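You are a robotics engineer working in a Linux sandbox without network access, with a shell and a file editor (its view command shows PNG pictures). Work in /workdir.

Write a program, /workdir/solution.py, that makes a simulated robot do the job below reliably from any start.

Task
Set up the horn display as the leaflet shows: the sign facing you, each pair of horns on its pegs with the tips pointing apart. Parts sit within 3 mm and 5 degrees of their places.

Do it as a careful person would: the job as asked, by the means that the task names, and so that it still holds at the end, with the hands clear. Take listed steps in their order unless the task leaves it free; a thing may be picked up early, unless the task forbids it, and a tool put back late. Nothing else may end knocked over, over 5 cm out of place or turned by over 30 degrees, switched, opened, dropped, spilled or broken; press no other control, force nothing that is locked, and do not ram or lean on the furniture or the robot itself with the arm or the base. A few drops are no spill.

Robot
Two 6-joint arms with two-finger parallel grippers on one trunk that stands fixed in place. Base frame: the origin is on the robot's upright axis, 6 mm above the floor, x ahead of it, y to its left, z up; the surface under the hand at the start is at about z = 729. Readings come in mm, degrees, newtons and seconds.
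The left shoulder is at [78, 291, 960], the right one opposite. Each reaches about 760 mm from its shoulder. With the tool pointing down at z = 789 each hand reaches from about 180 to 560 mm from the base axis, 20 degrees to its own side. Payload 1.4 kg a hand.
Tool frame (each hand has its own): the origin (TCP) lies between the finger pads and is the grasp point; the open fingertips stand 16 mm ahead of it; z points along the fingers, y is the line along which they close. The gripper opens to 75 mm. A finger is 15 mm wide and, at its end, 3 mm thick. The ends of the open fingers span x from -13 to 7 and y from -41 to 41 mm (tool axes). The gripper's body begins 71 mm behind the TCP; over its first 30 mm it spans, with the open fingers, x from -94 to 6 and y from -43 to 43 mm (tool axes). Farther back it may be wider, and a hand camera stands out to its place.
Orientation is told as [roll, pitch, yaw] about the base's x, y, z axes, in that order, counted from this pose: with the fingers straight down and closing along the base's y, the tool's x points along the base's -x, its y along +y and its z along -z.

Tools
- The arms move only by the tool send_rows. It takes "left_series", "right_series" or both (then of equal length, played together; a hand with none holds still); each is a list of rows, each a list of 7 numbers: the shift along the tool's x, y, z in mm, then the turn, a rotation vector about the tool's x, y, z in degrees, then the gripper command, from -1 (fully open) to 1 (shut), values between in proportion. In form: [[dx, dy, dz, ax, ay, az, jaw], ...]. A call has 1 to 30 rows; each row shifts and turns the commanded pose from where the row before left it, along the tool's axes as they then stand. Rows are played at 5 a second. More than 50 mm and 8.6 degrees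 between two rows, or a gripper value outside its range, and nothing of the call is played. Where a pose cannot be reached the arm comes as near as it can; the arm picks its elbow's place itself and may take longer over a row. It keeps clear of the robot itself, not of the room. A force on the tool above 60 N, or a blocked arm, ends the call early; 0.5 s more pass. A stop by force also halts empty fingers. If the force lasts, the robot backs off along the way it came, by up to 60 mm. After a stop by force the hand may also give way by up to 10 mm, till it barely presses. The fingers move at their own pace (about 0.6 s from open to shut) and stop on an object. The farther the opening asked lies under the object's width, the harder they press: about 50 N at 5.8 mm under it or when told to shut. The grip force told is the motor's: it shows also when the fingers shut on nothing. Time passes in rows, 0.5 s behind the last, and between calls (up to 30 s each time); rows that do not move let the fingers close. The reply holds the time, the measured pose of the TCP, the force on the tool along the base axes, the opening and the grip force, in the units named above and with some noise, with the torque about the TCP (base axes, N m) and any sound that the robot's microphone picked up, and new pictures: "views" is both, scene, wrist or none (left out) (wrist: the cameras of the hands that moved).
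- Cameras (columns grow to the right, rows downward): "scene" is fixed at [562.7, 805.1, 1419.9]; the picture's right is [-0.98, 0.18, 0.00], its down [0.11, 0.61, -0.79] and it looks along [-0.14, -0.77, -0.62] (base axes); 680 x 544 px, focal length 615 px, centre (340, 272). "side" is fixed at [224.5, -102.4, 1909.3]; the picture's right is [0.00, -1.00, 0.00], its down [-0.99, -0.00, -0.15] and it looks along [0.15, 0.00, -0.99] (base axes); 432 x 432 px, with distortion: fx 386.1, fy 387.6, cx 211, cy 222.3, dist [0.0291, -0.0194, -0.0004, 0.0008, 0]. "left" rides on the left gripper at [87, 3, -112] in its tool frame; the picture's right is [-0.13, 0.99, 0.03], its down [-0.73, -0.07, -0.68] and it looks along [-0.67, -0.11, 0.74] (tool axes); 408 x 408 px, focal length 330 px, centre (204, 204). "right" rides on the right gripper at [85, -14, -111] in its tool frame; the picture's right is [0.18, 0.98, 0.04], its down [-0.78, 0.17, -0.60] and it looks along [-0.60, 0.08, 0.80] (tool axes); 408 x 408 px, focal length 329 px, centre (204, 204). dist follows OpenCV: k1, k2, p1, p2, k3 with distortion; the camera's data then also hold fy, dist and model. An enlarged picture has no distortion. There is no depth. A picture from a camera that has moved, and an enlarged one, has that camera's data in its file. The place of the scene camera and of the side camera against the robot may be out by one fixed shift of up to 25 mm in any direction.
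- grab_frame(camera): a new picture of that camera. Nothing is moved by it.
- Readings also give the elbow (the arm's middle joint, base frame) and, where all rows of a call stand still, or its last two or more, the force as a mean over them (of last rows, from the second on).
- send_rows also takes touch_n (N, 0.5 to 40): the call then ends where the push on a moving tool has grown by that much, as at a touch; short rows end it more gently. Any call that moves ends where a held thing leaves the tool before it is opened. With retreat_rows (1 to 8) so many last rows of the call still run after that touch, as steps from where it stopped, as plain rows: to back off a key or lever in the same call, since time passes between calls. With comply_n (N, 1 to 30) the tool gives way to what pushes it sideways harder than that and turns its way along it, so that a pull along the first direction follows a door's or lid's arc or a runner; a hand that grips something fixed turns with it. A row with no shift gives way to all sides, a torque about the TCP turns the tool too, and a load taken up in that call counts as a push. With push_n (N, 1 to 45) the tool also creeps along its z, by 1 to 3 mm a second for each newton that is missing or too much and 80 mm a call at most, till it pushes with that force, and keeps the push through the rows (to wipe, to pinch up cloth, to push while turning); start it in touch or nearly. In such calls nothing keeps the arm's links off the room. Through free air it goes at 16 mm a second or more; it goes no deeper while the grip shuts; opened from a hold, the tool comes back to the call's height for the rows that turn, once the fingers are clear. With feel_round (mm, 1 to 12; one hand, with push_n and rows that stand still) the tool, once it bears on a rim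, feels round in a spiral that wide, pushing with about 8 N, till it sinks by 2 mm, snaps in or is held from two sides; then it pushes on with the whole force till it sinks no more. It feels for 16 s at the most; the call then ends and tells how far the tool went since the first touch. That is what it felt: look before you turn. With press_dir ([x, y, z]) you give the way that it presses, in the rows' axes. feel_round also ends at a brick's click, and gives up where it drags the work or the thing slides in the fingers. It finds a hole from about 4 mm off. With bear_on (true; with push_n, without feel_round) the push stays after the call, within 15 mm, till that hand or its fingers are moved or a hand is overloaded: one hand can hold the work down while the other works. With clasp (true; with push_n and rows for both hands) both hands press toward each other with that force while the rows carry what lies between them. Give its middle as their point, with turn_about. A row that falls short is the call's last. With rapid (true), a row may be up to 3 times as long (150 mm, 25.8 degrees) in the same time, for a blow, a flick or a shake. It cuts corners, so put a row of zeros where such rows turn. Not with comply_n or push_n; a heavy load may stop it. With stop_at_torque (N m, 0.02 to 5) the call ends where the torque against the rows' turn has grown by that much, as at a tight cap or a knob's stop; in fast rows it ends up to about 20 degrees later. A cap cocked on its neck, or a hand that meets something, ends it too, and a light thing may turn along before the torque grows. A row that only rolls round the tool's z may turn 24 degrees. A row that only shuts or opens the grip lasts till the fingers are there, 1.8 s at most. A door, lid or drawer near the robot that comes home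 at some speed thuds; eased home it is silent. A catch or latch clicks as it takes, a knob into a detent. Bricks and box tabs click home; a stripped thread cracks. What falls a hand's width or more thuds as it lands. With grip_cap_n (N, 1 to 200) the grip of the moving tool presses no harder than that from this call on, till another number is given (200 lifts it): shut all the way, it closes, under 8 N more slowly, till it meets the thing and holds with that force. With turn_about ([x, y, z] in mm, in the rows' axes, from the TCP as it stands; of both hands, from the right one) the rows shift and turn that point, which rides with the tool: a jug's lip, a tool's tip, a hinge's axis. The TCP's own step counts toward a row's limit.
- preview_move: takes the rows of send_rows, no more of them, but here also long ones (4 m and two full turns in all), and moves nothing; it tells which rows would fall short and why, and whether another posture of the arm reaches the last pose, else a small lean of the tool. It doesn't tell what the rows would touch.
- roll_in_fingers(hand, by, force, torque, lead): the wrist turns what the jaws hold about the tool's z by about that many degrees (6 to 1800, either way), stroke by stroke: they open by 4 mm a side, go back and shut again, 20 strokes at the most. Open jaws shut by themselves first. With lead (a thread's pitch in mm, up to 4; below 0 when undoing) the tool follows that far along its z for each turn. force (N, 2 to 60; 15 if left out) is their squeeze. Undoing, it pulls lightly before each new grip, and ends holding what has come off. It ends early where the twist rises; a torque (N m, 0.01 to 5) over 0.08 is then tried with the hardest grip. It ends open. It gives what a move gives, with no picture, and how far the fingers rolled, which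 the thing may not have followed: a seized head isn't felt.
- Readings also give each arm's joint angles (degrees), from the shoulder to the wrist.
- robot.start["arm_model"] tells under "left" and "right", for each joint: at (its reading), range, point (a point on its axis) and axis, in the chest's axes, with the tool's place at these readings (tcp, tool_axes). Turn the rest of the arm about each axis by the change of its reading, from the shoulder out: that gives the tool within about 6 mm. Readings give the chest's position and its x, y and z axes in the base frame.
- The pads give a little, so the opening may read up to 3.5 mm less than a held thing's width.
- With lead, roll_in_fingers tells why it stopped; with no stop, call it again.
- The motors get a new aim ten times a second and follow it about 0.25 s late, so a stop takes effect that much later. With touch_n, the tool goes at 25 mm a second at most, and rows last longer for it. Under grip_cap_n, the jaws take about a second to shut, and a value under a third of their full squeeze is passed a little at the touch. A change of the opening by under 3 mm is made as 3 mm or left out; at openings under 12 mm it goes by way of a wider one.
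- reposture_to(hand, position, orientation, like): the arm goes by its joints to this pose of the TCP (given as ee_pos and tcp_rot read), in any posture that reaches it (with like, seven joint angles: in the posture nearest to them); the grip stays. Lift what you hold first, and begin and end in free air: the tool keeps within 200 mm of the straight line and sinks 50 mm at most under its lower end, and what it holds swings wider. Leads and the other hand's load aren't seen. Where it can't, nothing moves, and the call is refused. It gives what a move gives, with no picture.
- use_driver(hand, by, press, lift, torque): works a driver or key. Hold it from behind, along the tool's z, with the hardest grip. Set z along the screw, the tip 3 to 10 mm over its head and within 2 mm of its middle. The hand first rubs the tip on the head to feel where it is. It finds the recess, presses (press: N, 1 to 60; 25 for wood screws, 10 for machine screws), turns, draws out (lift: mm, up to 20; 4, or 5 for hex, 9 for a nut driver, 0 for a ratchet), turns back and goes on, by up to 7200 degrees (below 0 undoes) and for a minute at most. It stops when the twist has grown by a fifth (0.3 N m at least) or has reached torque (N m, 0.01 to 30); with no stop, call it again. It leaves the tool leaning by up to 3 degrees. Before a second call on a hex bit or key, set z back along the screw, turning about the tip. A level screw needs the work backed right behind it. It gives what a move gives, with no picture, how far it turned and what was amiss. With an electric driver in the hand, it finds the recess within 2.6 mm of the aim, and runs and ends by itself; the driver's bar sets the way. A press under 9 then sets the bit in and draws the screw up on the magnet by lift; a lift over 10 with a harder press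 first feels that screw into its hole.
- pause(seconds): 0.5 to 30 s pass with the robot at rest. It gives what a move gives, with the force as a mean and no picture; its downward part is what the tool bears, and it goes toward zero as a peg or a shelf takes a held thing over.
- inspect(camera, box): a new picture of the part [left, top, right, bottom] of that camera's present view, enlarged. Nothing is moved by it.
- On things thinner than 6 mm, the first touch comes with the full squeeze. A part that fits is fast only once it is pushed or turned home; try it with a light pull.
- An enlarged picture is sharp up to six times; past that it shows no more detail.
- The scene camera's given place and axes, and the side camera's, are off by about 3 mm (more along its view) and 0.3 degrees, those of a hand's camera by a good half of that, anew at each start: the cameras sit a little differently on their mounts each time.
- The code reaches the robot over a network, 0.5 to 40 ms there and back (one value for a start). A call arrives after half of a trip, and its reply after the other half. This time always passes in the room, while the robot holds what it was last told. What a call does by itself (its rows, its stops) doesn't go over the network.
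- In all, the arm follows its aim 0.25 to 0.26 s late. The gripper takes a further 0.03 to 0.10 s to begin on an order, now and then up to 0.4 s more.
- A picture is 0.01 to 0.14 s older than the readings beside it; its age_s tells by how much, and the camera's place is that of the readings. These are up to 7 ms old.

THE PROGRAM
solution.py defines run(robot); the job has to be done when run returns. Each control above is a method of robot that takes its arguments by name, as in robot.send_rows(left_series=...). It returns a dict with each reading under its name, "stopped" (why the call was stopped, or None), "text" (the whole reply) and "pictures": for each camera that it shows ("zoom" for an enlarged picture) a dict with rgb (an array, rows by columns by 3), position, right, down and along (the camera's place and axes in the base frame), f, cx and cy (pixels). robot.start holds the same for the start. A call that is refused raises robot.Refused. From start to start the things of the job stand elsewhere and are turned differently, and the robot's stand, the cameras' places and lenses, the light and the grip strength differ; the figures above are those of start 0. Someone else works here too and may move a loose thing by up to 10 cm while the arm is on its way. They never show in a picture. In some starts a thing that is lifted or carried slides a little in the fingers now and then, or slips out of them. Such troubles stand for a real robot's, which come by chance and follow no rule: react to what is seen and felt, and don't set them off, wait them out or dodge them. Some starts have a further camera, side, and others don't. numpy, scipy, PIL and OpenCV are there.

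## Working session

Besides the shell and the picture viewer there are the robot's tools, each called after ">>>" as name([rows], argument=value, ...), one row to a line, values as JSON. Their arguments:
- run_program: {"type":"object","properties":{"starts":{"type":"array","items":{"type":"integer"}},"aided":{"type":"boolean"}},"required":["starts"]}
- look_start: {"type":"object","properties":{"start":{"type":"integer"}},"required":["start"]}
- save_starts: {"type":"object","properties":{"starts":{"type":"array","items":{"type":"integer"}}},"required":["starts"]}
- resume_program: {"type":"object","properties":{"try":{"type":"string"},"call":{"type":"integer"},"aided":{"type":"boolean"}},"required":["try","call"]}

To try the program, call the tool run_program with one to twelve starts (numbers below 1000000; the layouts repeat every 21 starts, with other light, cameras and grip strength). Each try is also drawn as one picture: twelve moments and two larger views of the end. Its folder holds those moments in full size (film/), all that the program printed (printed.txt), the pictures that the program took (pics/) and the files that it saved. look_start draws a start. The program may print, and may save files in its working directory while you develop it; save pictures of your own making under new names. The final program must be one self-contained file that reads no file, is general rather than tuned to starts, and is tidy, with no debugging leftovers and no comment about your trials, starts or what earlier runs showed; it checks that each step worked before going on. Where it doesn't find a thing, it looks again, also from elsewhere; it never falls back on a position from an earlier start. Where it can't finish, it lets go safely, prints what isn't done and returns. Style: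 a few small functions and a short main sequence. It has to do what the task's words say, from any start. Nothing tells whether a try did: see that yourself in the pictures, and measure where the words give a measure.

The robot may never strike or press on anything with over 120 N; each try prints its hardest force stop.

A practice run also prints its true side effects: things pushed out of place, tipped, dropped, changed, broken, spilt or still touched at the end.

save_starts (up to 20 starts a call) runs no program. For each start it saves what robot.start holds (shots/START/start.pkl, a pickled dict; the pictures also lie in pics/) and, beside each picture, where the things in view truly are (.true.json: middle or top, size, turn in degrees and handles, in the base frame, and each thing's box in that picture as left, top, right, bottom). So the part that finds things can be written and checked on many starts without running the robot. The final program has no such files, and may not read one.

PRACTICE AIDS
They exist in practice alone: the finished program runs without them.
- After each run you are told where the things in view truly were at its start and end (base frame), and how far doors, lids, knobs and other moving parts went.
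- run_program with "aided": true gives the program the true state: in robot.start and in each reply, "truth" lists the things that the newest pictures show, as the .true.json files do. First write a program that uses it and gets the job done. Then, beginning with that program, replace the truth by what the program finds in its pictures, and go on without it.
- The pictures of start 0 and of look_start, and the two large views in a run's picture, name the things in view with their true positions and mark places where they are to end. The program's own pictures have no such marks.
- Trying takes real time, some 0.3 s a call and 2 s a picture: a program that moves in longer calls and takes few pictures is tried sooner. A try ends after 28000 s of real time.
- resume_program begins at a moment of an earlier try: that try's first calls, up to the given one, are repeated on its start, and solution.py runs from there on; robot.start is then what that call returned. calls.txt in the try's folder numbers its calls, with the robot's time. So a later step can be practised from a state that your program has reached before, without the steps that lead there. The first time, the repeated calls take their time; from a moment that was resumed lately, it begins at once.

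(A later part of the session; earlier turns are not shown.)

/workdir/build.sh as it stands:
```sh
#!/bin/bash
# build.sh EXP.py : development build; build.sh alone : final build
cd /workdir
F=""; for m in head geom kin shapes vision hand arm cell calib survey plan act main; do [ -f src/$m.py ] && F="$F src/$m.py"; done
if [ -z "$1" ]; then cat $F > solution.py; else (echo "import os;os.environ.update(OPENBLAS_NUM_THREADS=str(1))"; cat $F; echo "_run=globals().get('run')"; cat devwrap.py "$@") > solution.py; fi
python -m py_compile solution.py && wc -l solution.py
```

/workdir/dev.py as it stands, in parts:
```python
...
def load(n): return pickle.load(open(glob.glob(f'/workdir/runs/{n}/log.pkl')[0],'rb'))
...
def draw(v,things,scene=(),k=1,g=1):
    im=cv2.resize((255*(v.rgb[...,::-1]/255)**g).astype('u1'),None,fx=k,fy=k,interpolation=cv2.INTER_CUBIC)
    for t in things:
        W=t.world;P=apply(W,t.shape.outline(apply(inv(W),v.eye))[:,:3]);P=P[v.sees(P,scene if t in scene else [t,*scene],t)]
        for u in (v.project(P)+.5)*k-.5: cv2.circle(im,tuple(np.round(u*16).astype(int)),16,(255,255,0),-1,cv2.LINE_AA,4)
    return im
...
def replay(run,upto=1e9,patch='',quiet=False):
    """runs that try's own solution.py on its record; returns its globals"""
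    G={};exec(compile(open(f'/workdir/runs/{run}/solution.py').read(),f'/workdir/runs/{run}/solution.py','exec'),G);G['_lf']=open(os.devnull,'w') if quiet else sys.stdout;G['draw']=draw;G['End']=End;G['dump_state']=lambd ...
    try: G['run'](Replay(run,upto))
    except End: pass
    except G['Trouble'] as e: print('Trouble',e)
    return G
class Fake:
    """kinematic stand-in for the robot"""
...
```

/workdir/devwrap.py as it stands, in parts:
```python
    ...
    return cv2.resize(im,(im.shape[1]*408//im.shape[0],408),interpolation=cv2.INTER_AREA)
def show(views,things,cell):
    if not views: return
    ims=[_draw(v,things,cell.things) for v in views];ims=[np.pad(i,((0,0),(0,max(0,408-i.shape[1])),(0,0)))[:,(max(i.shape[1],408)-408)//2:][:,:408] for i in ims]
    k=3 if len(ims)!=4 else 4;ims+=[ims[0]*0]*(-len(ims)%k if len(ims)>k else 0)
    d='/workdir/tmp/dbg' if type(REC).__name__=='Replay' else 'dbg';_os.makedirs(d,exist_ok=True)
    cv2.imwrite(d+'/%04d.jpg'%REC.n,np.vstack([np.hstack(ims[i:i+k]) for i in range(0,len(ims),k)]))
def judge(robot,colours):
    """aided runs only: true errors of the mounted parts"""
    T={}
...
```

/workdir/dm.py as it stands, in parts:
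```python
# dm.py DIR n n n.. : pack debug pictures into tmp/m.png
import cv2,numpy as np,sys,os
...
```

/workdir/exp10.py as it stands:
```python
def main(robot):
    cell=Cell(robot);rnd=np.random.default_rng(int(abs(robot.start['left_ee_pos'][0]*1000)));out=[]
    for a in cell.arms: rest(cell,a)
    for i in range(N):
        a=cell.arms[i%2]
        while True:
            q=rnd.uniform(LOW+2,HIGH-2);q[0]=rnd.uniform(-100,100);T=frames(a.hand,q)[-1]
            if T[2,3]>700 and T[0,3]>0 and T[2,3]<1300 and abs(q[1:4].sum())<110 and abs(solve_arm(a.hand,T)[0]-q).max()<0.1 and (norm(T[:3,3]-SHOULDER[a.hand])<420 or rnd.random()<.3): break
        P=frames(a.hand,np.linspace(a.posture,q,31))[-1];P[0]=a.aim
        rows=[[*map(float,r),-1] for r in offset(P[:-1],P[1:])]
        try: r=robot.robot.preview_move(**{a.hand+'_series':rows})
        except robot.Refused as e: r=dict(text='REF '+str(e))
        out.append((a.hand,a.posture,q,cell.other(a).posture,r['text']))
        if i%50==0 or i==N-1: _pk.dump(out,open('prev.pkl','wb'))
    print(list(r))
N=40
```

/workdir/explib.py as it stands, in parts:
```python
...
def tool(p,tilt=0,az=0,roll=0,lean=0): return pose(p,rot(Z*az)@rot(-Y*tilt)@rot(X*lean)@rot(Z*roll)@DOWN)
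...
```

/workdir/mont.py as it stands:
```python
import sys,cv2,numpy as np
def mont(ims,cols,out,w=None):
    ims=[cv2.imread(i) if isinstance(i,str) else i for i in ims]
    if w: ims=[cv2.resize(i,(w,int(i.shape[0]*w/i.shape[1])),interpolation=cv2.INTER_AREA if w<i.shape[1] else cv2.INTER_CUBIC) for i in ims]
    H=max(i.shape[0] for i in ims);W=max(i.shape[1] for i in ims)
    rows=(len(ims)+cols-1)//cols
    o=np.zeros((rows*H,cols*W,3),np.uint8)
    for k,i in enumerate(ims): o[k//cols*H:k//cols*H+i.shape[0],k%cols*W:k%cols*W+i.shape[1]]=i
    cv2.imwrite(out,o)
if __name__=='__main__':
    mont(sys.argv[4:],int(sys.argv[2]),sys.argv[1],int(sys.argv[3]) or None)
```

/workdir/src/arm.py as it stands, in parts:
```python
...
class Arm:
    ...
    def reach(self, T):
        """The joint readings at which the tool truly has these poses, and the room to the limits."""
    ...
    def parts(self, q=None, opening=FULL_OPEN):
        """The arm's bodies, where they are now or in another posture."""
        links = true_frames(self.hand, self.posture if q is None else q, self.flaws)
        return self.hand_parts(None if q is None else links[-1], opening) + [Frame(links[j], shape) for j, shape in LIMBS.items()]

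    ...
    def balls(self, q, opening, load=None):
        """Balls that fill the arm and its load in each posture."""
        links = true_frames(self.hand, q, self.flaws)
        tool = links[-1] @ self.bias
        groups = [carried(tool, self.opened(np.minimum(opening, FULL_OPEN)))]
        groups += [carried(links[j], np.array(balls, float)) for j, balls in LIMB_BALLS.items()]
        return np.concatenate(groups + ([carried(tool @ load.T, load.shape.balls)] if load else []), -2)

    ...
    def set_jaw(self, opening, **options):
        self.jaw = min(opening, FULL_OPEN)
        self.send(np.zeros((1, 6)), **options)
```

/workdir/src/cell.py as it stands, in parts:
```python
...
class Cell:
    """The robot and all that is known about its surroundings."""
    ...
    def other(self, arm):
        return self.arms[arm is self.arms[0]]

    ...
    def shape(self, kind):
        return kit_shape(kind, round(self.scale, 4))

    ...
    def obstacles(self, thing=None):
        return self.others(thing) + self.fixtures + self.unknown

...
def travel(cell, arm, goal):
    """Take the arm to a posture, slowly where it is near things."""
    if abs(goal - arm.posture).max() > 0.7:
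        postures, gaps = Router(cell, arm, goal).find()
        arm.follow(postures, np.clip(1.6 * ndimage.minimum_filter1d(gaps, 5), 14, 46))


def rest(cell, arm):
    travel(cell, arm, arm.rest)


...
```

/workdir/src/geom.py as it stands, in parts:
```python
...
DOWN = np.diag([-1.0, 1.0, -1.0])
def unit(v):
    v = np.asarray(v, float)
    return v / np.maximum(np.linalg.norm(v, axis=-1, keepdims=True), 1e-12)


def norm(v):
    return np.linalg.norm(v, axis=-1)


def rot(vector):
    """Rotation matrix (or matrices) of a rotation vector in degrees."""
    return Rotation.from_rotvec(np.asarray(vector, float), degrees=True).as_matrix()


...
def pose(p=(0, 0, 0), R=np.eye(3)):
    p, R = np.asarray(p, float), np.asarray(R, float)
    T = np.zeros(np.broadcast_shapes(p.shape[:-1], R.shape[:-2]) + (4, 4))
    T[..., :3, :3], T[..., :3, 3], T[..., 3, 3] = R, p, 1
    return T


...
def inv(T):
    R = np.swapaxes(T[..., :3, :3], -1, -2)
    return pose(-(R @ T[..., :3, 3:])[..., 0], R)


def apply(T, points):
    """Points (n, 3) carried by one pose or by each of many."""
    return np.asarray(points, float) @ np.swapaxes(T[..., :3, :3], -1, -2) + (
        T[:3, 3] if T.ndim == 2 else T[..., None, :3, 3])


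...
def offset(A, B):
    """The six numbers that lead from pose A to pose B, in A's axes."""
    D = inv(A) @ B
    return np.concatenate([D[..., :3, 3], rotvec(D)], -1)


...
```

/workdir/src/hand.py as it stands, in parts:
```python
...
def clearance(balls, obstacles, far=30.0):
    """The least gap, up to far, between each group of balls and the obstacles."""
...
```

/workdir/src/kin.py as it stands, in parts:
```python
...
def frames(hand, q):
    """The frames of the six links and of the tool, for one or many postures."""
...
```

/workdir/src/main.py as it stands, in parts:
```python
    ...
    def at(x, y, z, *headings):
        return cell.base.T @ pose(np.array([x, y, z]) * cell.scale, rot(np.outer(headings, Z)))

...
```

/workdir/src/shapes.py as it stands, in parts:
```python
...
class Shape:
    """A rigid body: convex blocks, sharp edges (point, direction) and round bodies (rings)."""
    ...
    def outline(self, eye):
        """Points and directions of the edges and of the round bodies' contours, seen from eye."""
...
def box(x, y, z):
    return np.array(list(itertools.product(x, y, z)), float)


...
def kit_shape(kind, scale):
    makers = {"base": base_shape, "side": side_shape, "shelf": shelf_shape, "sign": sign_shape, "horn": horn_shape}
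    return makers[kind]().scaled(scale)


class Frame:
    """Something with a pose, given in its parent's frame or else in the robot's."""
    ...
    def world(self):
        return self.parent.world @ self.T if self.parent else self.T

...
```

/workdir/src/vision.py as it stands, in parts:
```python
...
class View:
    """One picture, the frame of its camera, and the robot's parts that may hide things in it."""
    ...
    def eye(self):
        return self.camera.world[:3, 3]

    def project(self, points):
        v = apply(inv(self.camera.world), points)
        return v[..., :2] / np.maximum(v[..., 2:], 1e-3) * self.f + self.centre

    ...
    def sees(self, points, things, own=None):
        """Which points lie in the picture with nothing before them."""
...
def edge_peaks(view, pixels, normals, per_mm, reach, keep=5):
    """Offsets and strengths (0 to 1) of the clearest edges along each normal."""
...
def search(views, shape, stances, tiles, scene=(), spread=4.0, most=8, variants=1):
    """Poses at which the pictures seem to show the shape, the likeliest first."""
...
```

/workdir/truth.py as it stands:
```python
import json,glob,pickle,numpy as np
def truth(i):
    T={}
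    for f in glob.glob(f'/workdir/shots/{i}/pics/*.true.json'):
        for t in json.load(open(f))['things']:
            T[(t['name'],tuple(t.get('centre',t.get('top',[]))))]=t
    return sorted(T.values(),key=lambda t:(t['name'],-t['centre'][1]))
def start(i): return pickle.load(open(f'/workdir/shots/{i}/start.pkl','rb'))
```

>>> run_program(starts=[1], aided=true)

```text
start 1: the program ran to its end; ended at 3 s after 42 calls; force stops 0; side effects: none; picture: runs/017_start1/film.png
truly, at the start (base frame, mm): stepped side middle [600.0, 113.0, 818.0], turned 88.0 degrees; peg shelf middle [378.0, 122.0, 759.0], turned 99.0 degrees; stepped side middle [560.0, -238.0, 818.0], turned 86.0 degrees; peg shelf middle [380.0, -199.0, 759.0], turned -94.0 degrees; stall sign middle [444.0, -45.0, 777.0], turned 86.0 degrees; black stall horn middle [674.0, 352.0, 763.0], turned -151.0 degrees; black stall horn middle [580.0, 283.0, 773.0], turned -138.0 degrees; red stall horn middle [583.0, -442.0, 773.0], turned -134.0 degrees; red stall horn middle [639.0, 270.0, 773.0], turned 68.0 degrees; gold stall horn middle [472.0, 253.0, 773.0], turned 83.0 degrees; gold stall horn middle [448.0, -476.0, 763.0], turned -5.0 degrees; green stall horn middle [471.0, -327.0, 773.0], turned 74.0 degrees; green stall horn middle [610.0, 366.0, 763.0], turned -103.0 degrees; white stall horn middle [556.0, -382.0, 773.0], turned -72.0 degrees; white stall horn middle [349.0, -403.0, 773.0], turned -119.0 degrees; blue stall horn middle [504.0, -453.0, 763.0], turned -53.0 degrees
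truly, at the end (base frame, mm): stepped side middle [600.0, 113.0, 818.0], turned 88.0 degrees; peg shelf middle [378.0, 122.0, 759.0], turned 99.0 degrees; stepped side middle [560.0, -238.0, 818.0], turned 86.0 degrees; peg shelf middle [380.0, -199.0, 759.0], turned -94.0 degrees; stall sign middle [444.0, -45.0, 777.0], turned 86.0 degrees; black stall horn middle [674.0, 352.0, 763.0], turned -151.0 degrees; black stall horn middle [580.0, 283.0, 773.0], turned -138.0 degrees; red stall horn middle [583.0, -442.0, 773.0], turned -134.0 degrees; red stall horn middle [639.0, 270.0, 773.0], turned 68.0 degrees; gold stall horn middle [472.0, 253.0, 773.0], turned 83.0 degrees; gold stall horn middle [448.0, -476.0, 763.0], turned -5.0 degrees; green stall horn middle [471.0, -327.0, 773.0], turned 74.0 degrees; green stall horn middle [610.0, 366.0, 763.0], turned -103.0 degrees; white stall horn middle [556.0, -382.0, 773.0], turned -72.0 degrees; white stall horn middle [349.0, -403.0, 773.0], turned -119.0 degrees; blue stall horn middle [504.0, -453.0, 763.0], turned -53.0 degrees
['stopped', 'text', 'every row is in reach', 'truth', 'pictures']
calls 2 real 5 cpu 0 MB 108
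```

```bash
cd /workdir; cat > tmp/a.py <<'E'
import pickle,numpy as np
np.set_printoptions(precision=0,suppress=True)
o=pickle.load(open('runs/017_start1/prev.pkl','rb'));seen=0
for h,a,q,b,t in o:
    if 'every row' not in t or not seen: print(h,q,t[:700]);seen=1
E
python - < tmp/a.py | head -30
```

```text
left [-47.  26.  38. -93. -19.   1.] every row is in reach
right [ -51.    8.   79. -102.  -64.   64.] right hand would fall short: row 30 (row 30: the arm would meet the robot's body; short by 14.0 mm and 3.0 degrees; no clear posture reaches the last pose from here; it does with the tool turned by [11.0, -4.0, -10.0] degrees about the base axes)
right [ 11.  54.  41. -27.  45.  47.] right hand would fall short: row 23, 24, 25, 26, 27, 28, 29, 30 (row 23: the arm would meet the robot's body; short by 3.0 mm and 1.0 degrees; no clear posture reaches the last pose from here)
left [-88.  -7.  53. -79.  34.  -7.] left hand would fall short: row 29, 30 (row 29: the arm would meet the robot's body; short by 4.0 mm and 1.0 degrees; no clear posture reaches the last pose from here; it does with the tool turned by [1.0, 13.0, -7.0] degrees about the base axes)
right [   8.   38.   76. -121.  -75.   51.] right hand would fall short: row 28, 29, 30 (row 28: the arm would meet the robot's body; short by 3.0 mm and 1.0 degrees; no clear posture reaches the last pose from here; it does with the tool turned by [-1.0, 7.0, -29.0] degrees about the base axes)
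right [-44.  -3.  57. -32.  81.   8.] right hand would fall short: row 25, 26, 27, 28, 29, 30 (row 25: the arm would meet the robot's body; short by 2.0 mm and 3.0 degrees; no clear posture reaches the last pose from here; it does with the tool turned by [-11.0, 10.0, 4.0] degrees about the base axes)
left [ -5. -69.  74. -34. -30.  23.] left hand would fall short: row 22, 23, 24, 25, 26, 27, 28, 29, 30 (row 22: the arm would meet the robot's body; short by 5.0 mm and 1.0 degrees; no clear posture reaches the last pose from here; it does with the tool turned by [19.0, 22.0, -7.0] degrees about the base axes)
left [ -59.   21.   75. -135.   68.  -29.] left hand would fall short: row 29, 30 (row 29: the arm would meet the robot's body; short by 4.0 mm and 1.0 degrees; no clear posture reaches the last pose from here; it does with the tool turned by [-5.0, 14.0, -3.0] degrees about the base axes)
```

```bash
cd /workdir; sed -i 's/^N=40/N=3000/' exp10.py; bash build.sh exp10.py
```

```text
1969 solution.py
```

>>> run_program(starts=[2,7], aided=true)

```text
start 2: the program ran to its end; ended at 11 s after 3002 calls; force stops 0; side effects: none; picture: runs/018_start2/film.png
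truly, at the start (base frame, mm): stepped side middle [506.0, 3.0, 823.0], turned 84.0 degrees; peg shelf middle [320.0, -6.0, 763.0], turned 84.0 degrees; stepped side middle [457.0, -386.0, 823.0], turned 87.0 degrees; peg shelf middle [288.0, -323.0, 763.0], turned -96.0 degrees; stall sign middle [358.0, -170.0, 781.0], turned 84.0 degrees; black stall horn middle [339.0, -444.0, 777.0], turned -34.0 degrees; black stall horn middle [399.0, -434.0, 777.0], turned -108.0 degrees; red stall horn middle [377.0, -602.0, 767.0], turned 113.0 degrees; red stall horn middle [412.0, 249.0, 767.0], turned -92.0 degrees; blue stall horn middle [329.0, 185.0, 777.0], turned -119.0 degrees; blue stall horn middle [391.0, 6.0, 777.0], turned -117.0 degrees; green stall horn middle [557.0, 127.0, 777.0], turned 3.0 degrees; green stall horn middle [528.0, -519.0, 777.0], turned -106.0 degrees; white stall horn middle [363.0, -511.0, 777.0], turned -140.0 degrees; white stall horn middle [456.0, 116.0, 777.0], turned -164.0 degrees; gold stall horn middle [549.0, 188.0, 777.0], turned -160.0 degrees
truly, at the end (base frame, mm): stepped side middle [506.0, 3.0, 823.0], turned 84.0 degrees; peg shelf middle [320.0, -6.0, 763.0], turned 84.0 degrees; stepped side middle [457.0, -386.0, 823.0], turned 87.0 degrees; peg shelf middle [288.0, -323.0, 763.0], turned -96.0 degrees; stall sign middle [358.0, -170.0, 781.0], turned 84.0 degrees; black stall horn middle [339.0, -444.0, 777.0], turned -34.0 degrees; black stall horn middle [399.0, -434.0, 777.0], turned -108.0 degrees; red stall horn middle [377.0, -602.0, 767.0], turned 113.0 degrees; red stall horn middle [412.0, 249.0, 767.0], turned -92.0 degrees; blue stall horn middle [329.0, 185.0, 777.0], turned -119.0 degrees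; blue stall horn middle [391.0, 6.0, 777.0], turned -117.0 degrees; green stall horn middle [557.0, 127.0, 777.0], turned 3.0 degrees; green stall horn middle [528.0, -519.0, 777.0], turned -106.0 degrees; white stall horn middle [363.0, -511.0, 777.0], turned -140.0 degrees; white stall horn middle [456.0, 116.0, 777.0], turned -164.0 degrees; gold stall horn middle [549.0, 188.0, 777.0], turned -160.0 degrees
['stopped', 'text', 'every row is in reach', 'truth', 'pictures']
calls 2 real 268 cpu 7 MB 112

start 7: the program ran to its end; ended at 48 s after 3002 calls; force stops 0; side effects: none; picture: runs/018_start7/film.png
truly, at the start (base frame, mm): stepped side middle [481.0, 327.0, 830.0], turned 101.0 degrees; peg shelf middle [288.0, 263.0, 768.0], turned 104.0 degrees; stepped side middle [554.0, -50.0, 830.0], turned -79.0 degrees; peg shelf middle [355.0, -65.0, 768.0], turned 104.0 degrees; stall sign middle [387.0, 113.0, 787.0], turned 101.0 degrees; black stall horn middle [559.0, 399.0, 783.0], turned -56.0 degrees; black stall horn middle [655.0, -121.0, 783.0], turned -22.0 degrees; gold stall horn middle [368.0, 416.0, 783.0], turned -27.0 degrees; gold stall horn middle [539.0, -106.0, 783.0], turned -109.0 degrees; red stall horn middle [356.0, 482.0, 783.0], turned 172.0 degrees; red stall horn middle [273.0, 440.0, 783.0], turned -21.0 degrees; green stall horn middle [450.0, 504.0, 783.0], turned -145.0 degrees; green stall horn middle [353.0, 286.0, 783.0], turned 105.0 degrees; white stall horn middle [674.0, -274.0, 773.0], turned 167.0 degrees; white stall horn middle [486.0, -296.0, 773.0], turned 110.0 degrees; blue stall horn middle [640.0, -184.0, 783.0], turned 106.0 degrees
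truly, at the end (base frame, mm): stepped side middle [481.0, 327.0, 830.0], turned 101.0 degrees; peg shelf middle [288.0, 263.0, 768.0], turned 104.0 degrees; stepped side middle [554.0, -50.0, 830.0], turned -79.0 degrees; peg shelf middle [355.0, -65.0, 768.0], turned 104.0 degrees; stall sign middle [387.0, 113.0, 787.0], turned 101.0 degrees; black stall horn middle [559.0, 399.0, 783.0], turned -56.0 degrees; black stall horn middle [655.0, -121.0, 783.0], turned -22.0 degrees; gold stall horn middle [368.0, 416.0, 783.0], turned -27.0 degrees; gold stall horn middle [539.0, -106.0, 783.0], turned -109.0 degrees; red stall horn middle [356.0, 482.0, 783.0], turned 172.0 degrees; red stall horn middle [273.0, 440.0, 783.0], turned -21.0 degrees; green stall horn middle [450.0, 504.0, 783.0], turned -145.0 degrees; green stall horn middle [353.0, 286.0, 783.0], turned 105.0 degrees; white stall horn middle [674.0, -274.0, 773.0], turned 167.0 degrees; white stall horn middle [486.0, -296.0, 773.0], turned 110.0 degrees; blue stall horn middle [640.0, -184.0, 783.0], turned 106.0 degrees
['stopped', 'text', 'every row is in reach', 'truth', 'pictures']
calls 2 real 291 cpu 7 MB 112
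```

```bash
cd /workdir; cat > selfdata.py <<'E'
from dev import *
import re
FREE={'left':[],'right':[]};HIT={'left':[],'right':[]};why=collections.Counter()
for run in ('018_start2','018_start7'):
  for h,a,q,b,t in pickle.load(open(f'runs/{run}/prev.pkl','rb')):
    Q=np.linspace(a,q,31);m=re.search(r'\(row (\d+): ([^;]*)',t)
    if not m:
        why[t[:25]]+=1
        if 'every row' in t: FREE[h].append(q)
        continue
    k=int(m.group(1));why[m.group(2)[:40]]+=1
    if 'body' in m.group(2): FREE[h].append(Q[k-1]);HIT[h].append(Q[k])
for D in (FREE,HIT):
    for h in D: D[h]=np.array(D[h])
E
cat > tmp/a.py <<'E'
from selfdata import *
print(why.most_common(8))
cell=Cell(Fake(2))
import matplotlib;matplotlib.use('Agg')
E
python - < tmp/a.py; cat > tmp/a.py <<'E'
from selfdata import *
cell=Cell(Fake(2))
ims=[]
for ax in ((1,2,0),(1,0,2),(0,2,1)):
    pass
# occupancy of free postures: min x reached per (y,z)
Ys=np.arange(-800,801,20);Zs=np.arange(680,1400,20);M=np.full((len(Zs),len(Ys)),999.)
for arm in cell.arms:
    B=arm.balls(FREE[arm.hand],75.0)[:,:len(arm.hand_balls)].reshape(-1,4)
    B=B[B[:,0]>-100]
    i=np.clip(np.round((B[:,2]-680)/20).astype(int),0,len(Zs)-1);j=np.clip(np.round((B[:,1]+800)/20).astype(int),0,len(Ys)-1)
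    np.minimum.at(M,(i,j),B[:,0]-B[:,3])
for z in range(24,-1,-2): print(Zs[z],' '.join('%3d'%min(v,400) for v in M[z:z+2,10:70].reshape(2,-1,3).min((0,2))))
print('   ',' '.join('%3d'%(y/10) for y in Ys[11:70:3]))
for arm in cell.arms:
    g=clearance(arm.balls(HIT[arm.hand],75.0),cell.fixtures,200);print(len(g),np.histogram(g,[-99,-20,0,10,20,30,40,60,80,100,150,201])[0])
E
python - < tmp/a.py
```

```text
[('every row is in reach', 4047), ("the arm would meet the robot's body", 1928), ('the arm would meet the other arm', 25)]
1160 -64  -7 -54 -31 -73 -36 -39 -22 -18 -13 -16 -39 -66 -33  -8  38 -37 -50 -98 -11
1120 -105 -19 -27 -80 -75  28 -55 -43 -18 -54 -10 -17 -54 -45 -31  -6 -13 -33 -44  -2
1080 -54 -48 -83 -43 -23 -26 -69 -26 -36 -45 -40 -72 -70 -38 -45 -42 -64 -24 -30  -9
1040 -34 -74 -49 -48 -73 -20 -42 -37 -44 -37 -33 -55 -15 -15 -31 -16 -19 -72 -28 -33
1000 -44 -63 -39 -59 -66  13 -39 -34 -65 -12 -23 -29 -19 -44 -25 -11  -5 -22 -26 -55
960 -61 -56 -58 -22 -22 -33   0 -40 -68 -15  -7 -57 -22 -18 -17 -32 -18 -47 -50 -54
920 -47 -50 -54 -24  19  90  17   6 -77   2 -20   0   0 -14  75  90 -24 -32 -26 -48
880 -41 -49 -74  -9  83  92  43  35   9  16  -9  29  25  12  74  89  35 -42 -15 -106
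840 -40 -47   7  19  92 126 108  30  34  93  39 124  43  68 111 110  93 -32 -54 -27
800 -79  11 -16 147 151 151 163 162 162 156 162 156 161 150 154 152 156 -26 -49 -64
760 -16   0   0  26  78 110  96 132 139 127 125 112  93  77 135 113  77  -7 -51 -52
720 -35   7   4  31  57  44  95  98 125 122 145 126 141  86 107  49  59  20 -13 -54
680  65  16  75  49  37  85  93 124 153 142 193 119 102  76  87  38  56  70  -5  22
    -58 -52 -46 -40 -34 -28 -22 -16 -10  -4   2   8  14  20  26  32  38  44  50  56
982 [ 75 173 107 125 141 190 140  27   4   0   0]
946 [109 155 107 106 150 166 124  23   6   0   0]Traceback (most recent call last):
  File "<stdin>", line 4, in <module>
ModuleNotFoundError: No module named 'matplotlib'
```

```bash
cd /workdir; cat > tmp/a.py <<'E'
from selfdata import *
np.set_printoptions(precision=0,suppress=True,linewidth=200)
cell=Cell(Fake(2));n=len(cell.arms[0].hand_balls)
def prep(D):
    return np.concatenate([a.balls(D[a.hand],75.0)*[1,s,1,1] for a,s in zip(cell.arms,(1,-1))]).astype('f4'),np.concatenate([D[a.hand] for a in cell.arms]),np.concatenate([[a.hand]*len(D[a.hand]) for a in cell.arms])
(F,QF,_),(H,QH,HH)=prep(FREE),prep(HIT)
def bd(B,lo,hi):
    d=np.maximum(np.array(lo,'f4')-B[...,:3],B[...,:3]-np.array(hi,'f4'));return norm(np.maximum(d,0))+np.minimum(d.max(-1),0)-B[...,3]
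def gaps(B,p):
    return np.array([bd(B,(-300,-p[1],p[2]),(p[0],p[1],p[3])),bd(B,(0,300-p[5],800),(p[4],300+p[5],p[6]))])
def loss(p):
    gh,gf=gaps(H,p).min((0,2))-p[7],gaps(F,p).min((0,2))-p[7]
    return (1/(1+np.exp(-gh/5))).sum()*1.5+(1/(1+np.exp(np.minimum(gf/5,50)))).sum()
F=F[gaps(F,[125,400,780,830,100,40,960]).min((0,2))<110]
r=optimize.minimize(loss,[125,400,780,830,100,40,960,30],method='Powell',options=dict(maxfev=500,xtol=.5));p=r.x;print(p,r.fun)
g=gaps(H,p);gm=g.min((0,2));bins=[-99,0,10,20,30,40,50,60,80,100,150,501]
print(np.histogram(gm,bins)[0],np.histogram(gaps(F,p).min((0,2)),bins)[0])
for i in np.argsort(-gm)[:14]: print(HH[i],QH[i],round(gm[i]),H[i][g[:,i].min(0).argmin()],g[:,i].min(0).argmin(),n)
for h,q in (('right',[61,26,36,-39,-34,85]),('left',[32,-4,73,-113,-21,-22]),('right',[-11,-54,45,-14,3,-14]),('right',[11,-54,45,-14,3,-14])):
    a=cell.arms[h=='right'];B=a.balls(np.array([q],float),75.0)*[1,1 if h=='left' else -1,1,1];print(gaps(B,p).min(2).T)
E
python - < tmp/a.py
```

```text
[ 140.  413.  801.  838.   78. -355.  960.   25.] 1810.8262616920406
[ 81 279 681 438  43  33  25  80  88 159  21] [   0   38  232  815  587  200  157  311  475 1247 1913]
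left [-87.  -1. -27. -22.  23.  65.] 217 [  61.  282. 1110.   55.] 107 107
right [100.  -1. -16. -50. -70.  25.] 217 [  57.  283. 1110.   55.] 107 107
left [-85.   3. -22. -33. -12.  50.] 217 [  63.  271. 1110.   55.] 107 107
right [ 92. -11.  -5.  -4.  10. 114.] 214 [  60.  309. 1107.   55.] 107 107
right [ 80.  -6.   8. -30.  40.  50.] 212 [   4.   -3. 1052.    1.] 24 107
right [ 94. -14.   6. -16.   1.   8.] 212 [  61.  317. 1105.   55.] 107 107
left [-99.   7.   7. -21.  72. -56.] 202 [  95.  -12. 1052.   13.] 93 107
left [ -94.  -29.   57. -131.   26.   48.] 198 [  64.  353. 1091.   55.] 107 107
right [  93.  -19.   59. -132.  -34.  -94.] 197 [ 133.  -12. 1048.   13.] 93 107
right [  89.  -34.   63. -123.   19.  109.] 191 [  59.  365. 1084.   55.] 107 107
left [ -98.   -1.   21.  -31.   68. -113.] 183 [  90.  -40. 1034.   13.] 94 107
right [-30. -40.  45. -24.  57.  14.] 174 [237. 260. 984.   1.] 23 107
right [ -7. -47.  48. -35.  34.   4.] 160 [239. 256. 966.   1.] 23 107
right [94. -4.  8. -8. 22. 49.] 159 [ 31.  38. 998.   1.] 23 107
[[ 22. 396.]]
[[ 12. 335.]]
[[115. 331.]]
[[116. 331.]]
```

```bash
cd /workdir; cat > tmp/b.py <<'E'
from selfdata import *
np.set_printoptions(precision=0,suppress=True,linewidth=200)
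cell=Cell(Fake(2));n=len(cell.arms[0].hand_balls)
def prep(D):
    return np.concatenate([a.balls(D[a.hand],75.0)*[1,s,1,1] for a,s in zip(cell.arms,(1,-1))]).astype('f4'),np.concatenate([D[a.hand] for a in cell.arms]),np.concatenate([np.stack(frames(a.hand,D[a.hand]),1)*np.array([1,s,1,1])[:,None] for a,s in zip(cell.arms,(1,-1))])
(F,QF,LF),(H,QH,LH)=prep(FREE),prep(HIT)
def bd(B,lo,hi):
    d=np.maximum(np.array(lo,'f4')-B[...,:3],B[...,:3]-np.array(hi,'f4'));return norm(np.maximum(d,0))+np.minimum(d.max(-1),0)-B[...,3]
left=bd(H,(-300,-413,801),(140,413,838)).min(1)>40;print(left.sum())
groups={'body':range(0,12),'motor':range(12,14),'cam':[14],'bracket':range(15,19),'fing':range(19,n),'upper':range(n,n+3),'fore':range(n+3,n+8),'wrist':range(n+8,n+11)}
targets={}
for x in range(-260,141,40):
  for y in (0,100,200,300):
    for z in range(860,1400,50): targets['w',x,y,z]=lambda L,p=np.array([x,y,z],'f4'):p[None]
for j,pts in ((1,[(0,0,z) for z in range(0,270,44)]),(2,[(x,0,58) for x in range(0,250,49)])):
    for p in pts: targets[(j,)+p]=lambda L,j=j,p=p:(L[:,j,:3]@np.r_[p,1]).astype('f4')
feat={}
for k,f in targets.items():
    dh,df=(norm(B[...,:3]-f(L)[:,None])-B[...,3] for B,L in ((H,LH),(F,LF)))
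    for g,ix in groups.items():
        a,b=dh[:,list(ix)].min(1),df[:,list(ix)].min(1);t=np.sort(b)[2]+14;feat[k,g]=(a<t,(b<t).sum(),t)
for _ in range(12):
    k=max(feat,key=lambda k:(feat[k][0]&left).sum()-0.3*feat[k][1]);print(k,(feat[k][0]&left).sum(),feat[k][1:]);left&=~feat[k][0]
print(left.sum());print(QH[left][:12])
E
python - < tmp/b.py
```

```text
406
(('w', 60, 300, 960), 'fing') 152 (np.int64(146), np.float32(69.298996))
((1, 0, 0, 44), 'cam') 141 (np.int64(145), np.float32(42.078377))
((1, 0, 0, 0), 'cam') 53 (np.int64(94), np.float32(46.097496))
((1, 0, 0, 132), 'cam') 19 (np.int64(37), np.float32(36.66643))
(('w', -260, 0, 1110), 'fing') 8 (np.int64(5), np.float32(247.99307))
(('w', -140, 0, 1160), 'cam') 5 (np.int64(4), np.float32(137.75906))
(('w', 20, 300, 960), 'wrist') 5 (np.int64(6), np.float32(74.81095))
(('w', -20, 0, 1160), 'motor') 3 (np.int64(4), np.float32(53.87851))
(('w', -180, 200, 960), 'fing') 2 (np.int64(4), np.float32(187.61351))
(('w', -180, 0, 1360), 'fore') 1 (np.int64(3), np.float32(196.37262))
(('w', -100, 0, 960), 'cam') 1 (np.int64(4), np.float32(100.62158))
(('w', -100, 300, 910), 'bracket') 1 (np.int64(4), np.float32(149.95213))
15
[[ 30. -47.  56. -20. -60.   6.]
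 [ 23.  -3.  46. -15. -66. -11.]
 [-58. -37.  78. -80.  55. -16.]
 [ 28. -71.  70. -55.  30. -22.]
 [ 28. -52.  54. -39.  50.  43.]
 [ 55. -42.  67.  -9. -70. 103.]
 [-69. -50.  78. -88.  72. -43.]
 [ 13. -34.  47. -15.  22.  -9.]
 [ 10.  -4.  43. -13.  38.   9.]
 [ 77.  64. -38. -98.  -7. -51.]
 [-72. -67.  64. -37.  -9. -50.]
 [-17. -52.  42. -10.  48.  14.]]
```

```bash
cd /workdir; cat > exp10.py <<'E'
def main(robot):
    cell=Cell(robot);rnd=np.random.default_rng(3);out=[]
    for j in range(8):
        for a in cell.arms: rest(cell,a)
        b=cell.arms[j%2];a=cell.other(b)
        while True:
            q,room=b.reach(pose(rnd.uniform((300,-120,1000),(520,120,1150)),rot(rnd.normal(0,40,3))@DOWN))
            if room>10 and clearance(b.balls(q[None],75.),cell.obstacles()+a.parts(),60)[0]>40: break
        b.set_jaw(20);a.set_jaw(34);travel(cell,b,q)
        for i in range(130):
            while True:
                q,room=a.reach(pose(apply(b.tool.T,rnd.normal((0,0,-20),(45,35,60))),rot(rnd.normal(0,50,3))@DOWN))
                if room<5: continue
                g=clearance(a.balls(np.linspace(a.posture,q,8),34.),b.parts(),80)
                if g[-1]<10 and g[:6].min()>50: break
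            Q=np.vstack([np.linspace(a.posture,a.posture+(q-a.posture)*5/7,8)[:-1],np.linspace(a.posture+(q-a.posture)*5/7,q,24)])
            P=frames(a.hand,Q)[-1];P[0]=a.aim
            rows=[[*map(float,r),1-34/37.5] for r in offset(P[:-1],P[1:])]
            r=robot.robot.preview_move(**{a.hand+'_series':rows})
            out.append((a.hand,Q,b.posture,r['text']))
        _pk.dump(out,open('prev.pkl','wb'))
E
bash build.sh exp10.py
```

```text
1974 solution.py
```

>>> run_program(starts=[2], aided=true)

```text
start 2: the program ran to its end; ended at 202 s after 1073 calls; force stops 0; side effects: none; picture: runs/019_start2/film.png
truly, at the start (base frame, mm): stepped side middle [506.0, 3.0, 823.0], turned 84.0 degrees; peg shelf middle [320.0, -6.0, 763.0], turned 84.0 degrees; stepped side middle [457.0, -386.0, 823.0], turned 87.0 degrees; peg shelf middle [288.0, -323.0, 763.0], turned -96.0 degrees; stall sign middle [358.0, -170.0, 781.0], turned 84.0 degrees; black stall horn middle [339.0, -444.0, 777.0], turned -34.0 degrees; black stall horn middle [399.0, -434.0, 777.0], turned -108.0 degrees; red stall horn middle [377.0, -602.0, 767.0], turned 113.0 degrees; red stall horn middle [412.0, 249.0, 767.0], turned -92.0 degrees; blue stall horn middle [329.0, 185.0, 777.0], turned -119.0 degrees; blue stall horn middle [391.0, 6.0, 777.0], turned -117.0 degrees; green stall horn middle [557.0, 127.0, 777.0], turned 3.0 degrees; green stall horn middle [528.0, -519.0, 777.0], turned -106.0 degrees; white stall horn middle [363.0, -511.0, 777.0], turned -140.0 degrees; white stall horn middle [456.0, 116.0, 777.0], turned -164.0 degrees; gold stall horn middle [549.0, 188.0, 777.0], turned -160.0 degrees
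truly, at the end (base frame, mm): stepped side middle [506.0, 3.0, 823.0], turned 84.0 degrees; peg shelf middle [320.0, -6.0, 763.0], turned 84.0 degrees; stepped side middle [457.0, -386.0, 823.0], turned 87.0 degrees; peg shelf middle [288.0, -323.0, 763.0], turned -96.0 degrees; stall sign middle [358.0, -170.0, 781.0], turned 84.0 degrees; black stall horn middle [339.0, -444.0, 777.0], turned -34.0 degrees; black stall horn middle [399.0, -434.0, 777.0], turned -108.0 degrees; red stall horn middle [377.0, -602.0, 767.0], turned 113.0 degrees; red stall horn middle [412.0, 249.0, 767.0], turned -92.0 degrees; blue stall horn middle [329.0, 185.0, 777.0], turned -119.0 degrees; blue stall horn middle [391.0, 6.0, 777.0], turned -117.0 degrees; green stall horn middle [557.0, 127.0, 777.0], turned 3.0 degrees; green stall horn middle [528.0, -519.0, 777.0], turned -106.0 degrees; white stall horn middle [363.0, -511.0, 777.0], turned -140.0 degrees; white stall horn middle [456.0, 116.0, 777.0], turned -164.0 degrees; gold stall horn middle [549.0, 188.0, 777.0], turned -160.0 degrees
calls 33 real 341 cpu 143 MB 110
```

```bash
cd /workdir; cat > tmp/a.py <<'E'
from dev import *
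import re
np.set_printoptions(precision=0,suppress=True,linewidth=200)
cell=Cell(Fake(2));n=len(cell.arms[0].hand_balls);R=[];why=collections.Counter();Fr=[]
name=lambda i:'body' if i<12 else 'motor' if i<14 else 'cam' if i<15 else 'bracket' if i<19 else 'fing' if i<n else 'limb'
for h,Q,b,t in pickle.load(open('runs/019_start2/prev.pkl','rb')):
    a=cell.arms[h=='right'];m=re.search(r'\(row (\d+): ([^;]*)',t);parts=cell.other(a).parts(b,20)
    k=int(m.group(1)) if m else 31;why[m and m.group(2)]+=1
    Fr.append(clearance(a.balls(Q[k-1:k],34.),parts,100)[0])
    if m and 'other' in m.group(2):
        g=np.array([clearance(a.balls(Q[k:k+1],34.)[0][:,None],[p],100) for p in parts]);i,j=np.unravel_index(g.argmin(),g.shape);R.append((g.min(),i,name(j)))
print(why);print('free',np.percentile(Fr,[0,5,25,50,75]))
for key in sorted({r[1:] for r in R}):
    v=[r[0] for r in R if r[1:]==key];print(['hand','cam','up','fore','wrist'][key[0]],key[1],len(v),np.percentile(v,[0,25,50,75,95,100]))
E
python - < tmp/a.py
```

```text
Counter({None: 983, 'the arm would meet the other arm': 57})
free [-37. -25. -14.  -5.   1.]
hand body 10 [-35. -31. -24. -20. -17. -17.]
hand fing 13 [-35. -23. -20. -17. -13. -13.]
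hand limb 8 [-34. -31. -28. -25. -20. -18.]
hand motor 2 [-32. -28. -25. -22. -19. -18.]
wrist body 4 [-31. -24. -21. -18. -14. -13.]
wrist cam 1 [-26. -26. -26. -26. -26. -26.]
wrist fing 1 [-18. -18. -18. -18. -18. -18.]
wrist limb 17 [-36. -31. -28. -24. -23. -23.]
wrist motor 1 [-28. -28. -28. -28. -28. -28.]
```

```bash
cd /workdir
cat > tmp/a.py <<'E'
from selfdata import *
np.set_printoptions(precision=0,suppress=True,linewidth=200)
cell=Cell(Fake(2));n=len(cell.arms[0].hand_balls)
stand=[Frame(np.eye(4),Shape([box((-300,178),(-450,450),(765,875)),box((-300,125),(-400,400),(0,915)),box((-160,45),(-70,70),(0,2000))]))]
def g(a,Q):
    B=a.balls(Q,75.);L=frames(a.hand,Q)[1];P=apply(inv(L),B[:,:n,:3])
    return np.array([clearance(B,stand,100),(norm(P-np.clip(P[...,2:],0,264)*Z)-B[:,:n,3]-60).min(1)])
bins=[-199,-20,-10,0,5,10,20,30,50,100,501]
for a in cell.arms:
    G=g(a,HIT[a.hand]);print(np.histogram(G.min(0),bins)[0],np.histogram(g(a,FREE[a.hand]).min(0),bins)[0],g(a,np.array([[0,-20,16,-5,0,0.],[20,-18,8,-5,0,0],[0,5,14,-19,0,0]])).T)
    for i in np.argsort(-G.min(0))[:8]: print(HIT[a.hand][i],G[:,i],frames(a.hand,HIT[a.hand][i])[-1][:3,3])
E
python - < tmp/a.py
```

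```text
[704 276   2   0   0   0   0   0   0   0] [486 510 301  85  67 139 161 278 616 349] [[100.  14.]
 [100.  28.]
 [100.  47.]]
[ 28. -71.  70. -55.  30. -22.] [21. -8.] [161. 464. 960.]
[-20. -69.  58. -25. -39. -83.] [20. -9.] [162. 189. 970.]
[ 34. -69.  59. -16.  54.  96.] [ 27. -11.] [ 80. 445. 969.]
[ 94.  -4.  46. -26. -12.  19.] [ -5. -11.] [100. 420. 891.]
[ 55. -42.  67.  -9. -70. 103.] [ 28. -12.] [ 242.  261. 1017.]
[ 42.  66.  28.  -6.  67. -98.] [-12.  89.] [102. 565. 810.]
[-27. -23.  50. -20.  -3. -39.] [ -9. -12.] [157. 273. 910.]
[ 11.  12.  42. -10.  -8. -47.] [ -9. -12.] [132. 321. 901.]
[699 244   3   0   0   0   0   0   0   0] [453 542 281  77  62 145 147 284 645 347] [[100.  20.]
 [100.  33.]
 [100.  52.]]
[-69. -50.  78. -88.  72. -43.] [ 0. -7.] [ 263. -361.  993.]
[-14. -57.  58. -27.  33. -31.] [28. -9.] [ 183. -217.  963.]
[-17. -50.  61. -20. -54.  90.] [36. -9.] [  99. -480. 1006.]
[ -5. -57.  62. -12.  56. -48.] [ 23. -11.] [ 110. -148.  998.]
[-41. -27.  56. -19.  41. -99.] [ 33. -12.] [ 245. -271.  960.]
[-80. -40.  56. -28.   2.  39.] [-12. -10.] [  59. -422.  909.]
[ 41.  40.  15. -12.  25.  88.] [-13. 114.] [ 200. -138.  821.]
[-69. -46.  48. -18.   5.  45.] [ 14. -13.] [  85. -410.  951.]
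```

```bash
cd /workdir; cat > tmp/c.py <<'E'
from dev import *
run=sys.argv[1]
patch='''
OUT=[]
def show(views,things,cell):
    t=things[0]
    OUT.append(dict(n=REC.n,kind=t.kind,colour=t.colour,T=t.world,scale=cell.scale,held=any(a.held is t for a in cell.arms),gauge=len(things)>1,
      things=[(o.kind,o.world) for o in cell.things if o is not t and o.kind!='leaflet'],mat=cell.mat.world,tools=[(a.tool.world,a.opening) for a in cell.arms],
      views=[(cv2.imencode('.png',v.rgb)[1],v.f,v.centre,v.camera.world,[(s.world,s.shape.blocks) for s in v.screens]) for v in views]))
'''
try: G=replay(run,patch=patch+"\nimport builtins;builtins.OUT=OUT",quiet=True)
except Exception as e: print(e)
pickle.dump(OUT,open(f'tmp/views_{run}.pkl','wb'));print(len(OUT))
E
(python - 016_start2 < tmp/c.py & python - 016_start7 < tmp/c.py; wait); ls -la tmp/views_*; python - <<'E'
from truth import truth
import numpy as np
for i in range(8):
    T=truth(i);s=[t for t in T if 'sign' in t['name']][0]['size'][0]/288
    print(round(s,3),sorted({tuple(np.round(np.array(t['size'])/s,1).tolist()) for t in T if 'horn' in t['name']}))
E
```

```text
At the sign: the sign did not go into its joints.
At the right gold horn: the fingers missed the horn.
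At the right gold horn: the fingers missed the horn.
At the right gold horn: the fingers missed the horn.
At the right gold horn: the fingers missed the horn.
At the right gold horn: the fingers missed the horn.
At the right black horn: the horn is not where it was.
At the left gold horn: the left arm was stopped (out of reach).
Trouble the left arm was stopped (out of reach)
115
At the sign: the sign did not go into its joints.
At the right red horn: the horn does not sit right.
At the right red horn: the horn does not sit right.
At the right black horn: the horn does not sit right.
At the left blue horn: the horn does not sit right.
At the left blue horn: the horn does not sit right.
Trouble the right arm was stopped (out of reach)
110
-rw-r--r-- 1 agent agent 80449465 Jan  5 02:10 tmp/views_016_start2.pkl
-rw-r--r-- 1 agent agent 73843025 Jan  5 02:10 tmp/views_016_start7.pkl
1.038 [(30.8, 38.5, 65.5)]
0.965 [(31.1, 38.3, 65.3)]
0.976 [(30.7, 38.9, 65.6)]
1.01 [(30.7, 38.6, 65.3)]
0.965 [(31.1, 39.4, 65.3)]
0.993 [(31.2, 39.3, 65.5)]
1.017 [(31.5, 38.3, 64.9)]
1.0 [(31.0, 39.0, 65.0)]
```

```bash
cd /workdir; cat > recs.py <<'E'
from dev import *
np.set_printoptions(precision=2,suppress=True,linewidth=200)
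def records(run): return pickle.load(open(f'tmp/views_{run}.pkl','rb'))
def unpack(r):
    V=[]
    for png,f,c,C,scr in r['views']:
        V.append(View(dict(rgb=cv2.imdecode(png,1),f=f,cx=c[0]+.5,cy=c[1]+.5),Frame(C),[Frame(W,Shape(b)) for W,b in scr]))
    k=round(r['scale'],4)
    return V,Frame(r['T'],kit_shape(r['kind'],k),kind=r['kind']),[Frame(W,kit_shape(kd,k),kind=kd) for kd,W in r['things']]
E
cat > tmp/a.py <<'E'
from recs import *
rows=[];ims=[]
for run in ('016_start2','016_start7'):
  for r in records(run):
    if r['kind']!='horn' or not r['gauge']: continue
    V,h,S=unpack(r);k=r['scale']
    for v in V:
        W=h.world;L=h.shape.outline(apply(inv(W),v.eye));P=apply(W,L[:,:3]);ok=v.sees(P,[h]+S,h);L,P=L[ok],P[ok]
        if len(P)<20: continue
        px=v.project(P);n=unit(v.project(P+.1*L[:,3:]@W[:3,:3].T)-px)[:,::-1]*[1,-1];pm=v.f/((P-v.eye)@v.camera.world[:3,2])
        i=abs(((L[:,None,:3]-h.shape.rings[:,:3])*h.shape.rings[:,4:7]).sum(-1)).argmin(1);rim=abs(L[:,2])<1e-6;c=np.where(rim[:,None],0,h.shape.rings[i,:3]);out=unit(L[:,:3]-c)
        n*=np.sign((n*(px-v.project(apply(W,c)))).sum(1))[:,None]
        pl,st=edge_peaks(v,px,n,pm,int(1.5*pm.mean())+1);w=st*np.exp(-.5*(pl/pm[:,None]/.8)**2);j=w.argmax(1);a=np.arange(len(j))
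        rows+=list(np.column_stack([np.where(rim,-1,i),out[:,0],pl[a,j]/pm/k,st[a,j],0*a+unit(v.eye-W[:3,3])[2],pm]))
    if not r['held'] and len(ims)<6: ims.append(cv2.resize(draw(V[0],[h],S,1,.7),(408,408)))
R=np.array(rows);R=R[R[:,3]>.6];print(len(R))
for i in range(-1,36):
    s=R[R[:,0]==i];print(i,len(s),*['%5.2f'%np.median(s[m,2]) if m.sum()>3 else '     ' for m in (s[:,1]<-.4,abs(s[:,1])<=.4,s[:,1]>.4)],'%.2f'%s[:,2].std(),end=' | ' if i%2 else '\n')
cv2.imwrite('tmp/m.png',np.vstack([np.hstack(ims[:3]),np.hstack(ims[3:])]))
E
python - < tmp/a.py
```

```text
4373
-1 1454  0.05 -0.02  0.03 0.39 | 0 100 -0.31 -0.00  0.04 0.37
1 98 -0.02  0.05  0.08 0.38 | 2 97  0.10 -0.07 -0.09 0.30
3 81 -0.25 -0.06 -0.06 0.27 | 4 86 -0.05  0.05  0.21 0.37
5 82  0.12  0.08  0.23 0.28 | 6 78  0.24 -0.03  0.25 0.26
7 67 -0.02 -0.06 -0.02 0.34 | 8 62 -0.24  0.05 -0.04 0.33
9 62  0.16  0.11  0.11 0.28 | 10 61  0.09  0.17  0.10 0.25
11 64  0.30  0.10  0.17 0.34 | 12 68  0.22  0.01  0.16 0.32
13 84  0.02 -0.14  0.14 0.30 | 14 82 -0.15 -0.02  0.02 0.32
15 84 -0.03  0.05 -0.20 0.28 | 16 84  0.09  0.11 -0.04 0.31
17 86  0.21  0.15 -0.00 0.36 | 18 87  0.07  0.07  0.01 0.37
19 84  0.03 -0.00  0.09 0.35 | 20 84 -0.06  0.04  0.06 0.34
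21 85  0.07  0.23  0.07 0.30 | 22 77  0.16  0.20  0.12 0.27
23 81  0.13  0.20  0.13 0.27 | 24 88 -0.01  0.10  0.03 0.28
25 89  0.05  0.12  0.07 0.21 | 26 90  0.06  0.15 -0.17 0.29
27 91  0.03  0.17 -0.19 0.30 | 28 91 -0.02  0.01 -0.12 0.27
29 86 -0.06  0.10  0.06 0.17 | 30 87 -0.05  0.12 -0.04 0.21
31 89  0.04  0.08  0.09 0.22 | 32 80 -0.00 -0.05  0.21 0.26
33 74 -0.22 -0.03  0.08 0.34 | 34 64 -0.39 -0.07  0.07 0.37
35 66  0.37 -0.27 -0.14 0.53 | 
```

View /workdir/tmp/m.png

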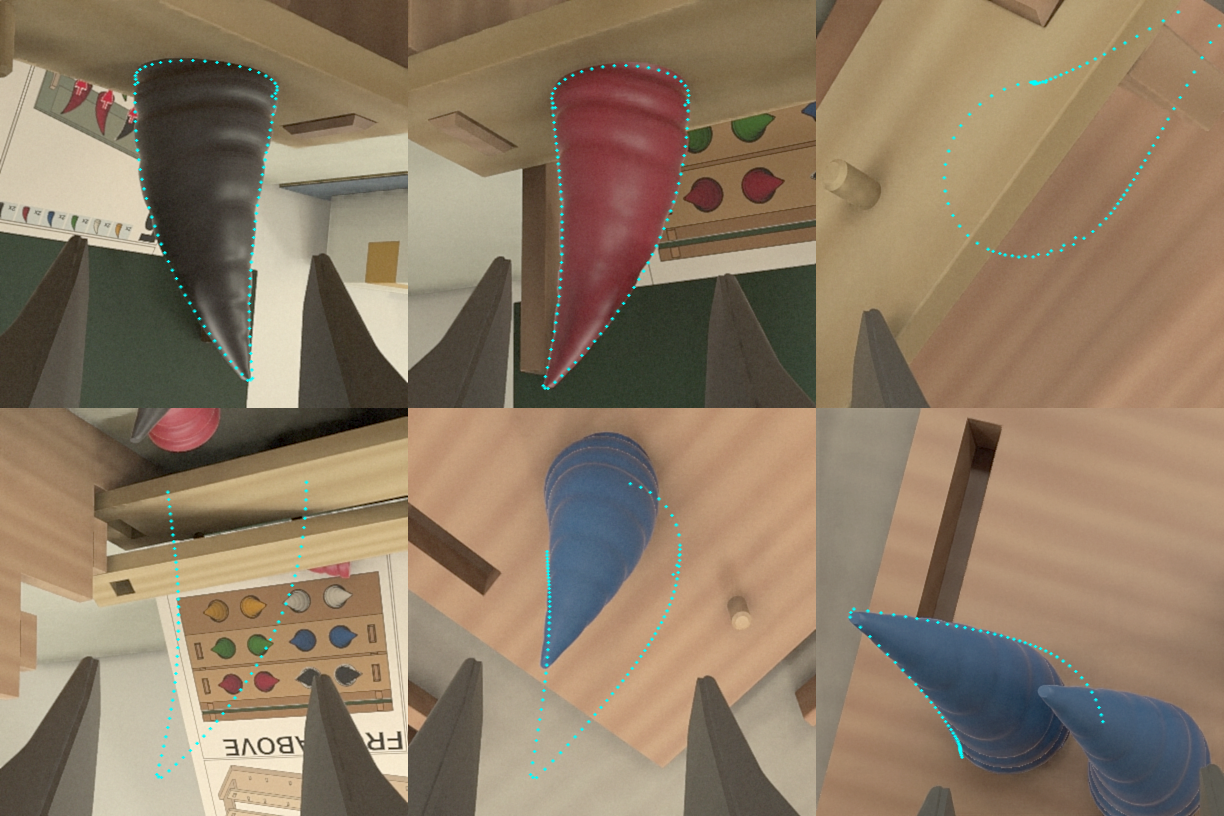

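```bash
cd /workdir; cat > tmp/a.py <<'E'
from recs import *
ims=[]
for r in records('016_start7'):
    if r['n'] in (358,402):
        V,h,S=unpack(r)
        for v in V[:3]:
            im=(255*(v.rgb[...,::-1]/255)**.7).astype('u1');ims.append(cv2.resize(im,(im.shape[1]*408//im.shape[0],408))[:,:408])
cv2.imwrite('tmp/m.png',np.vstack([np.hstack(ims[:3]),np.hstack(ims[3:])]))
E
python - < tmp/a.py
```

```text
(no output)
```

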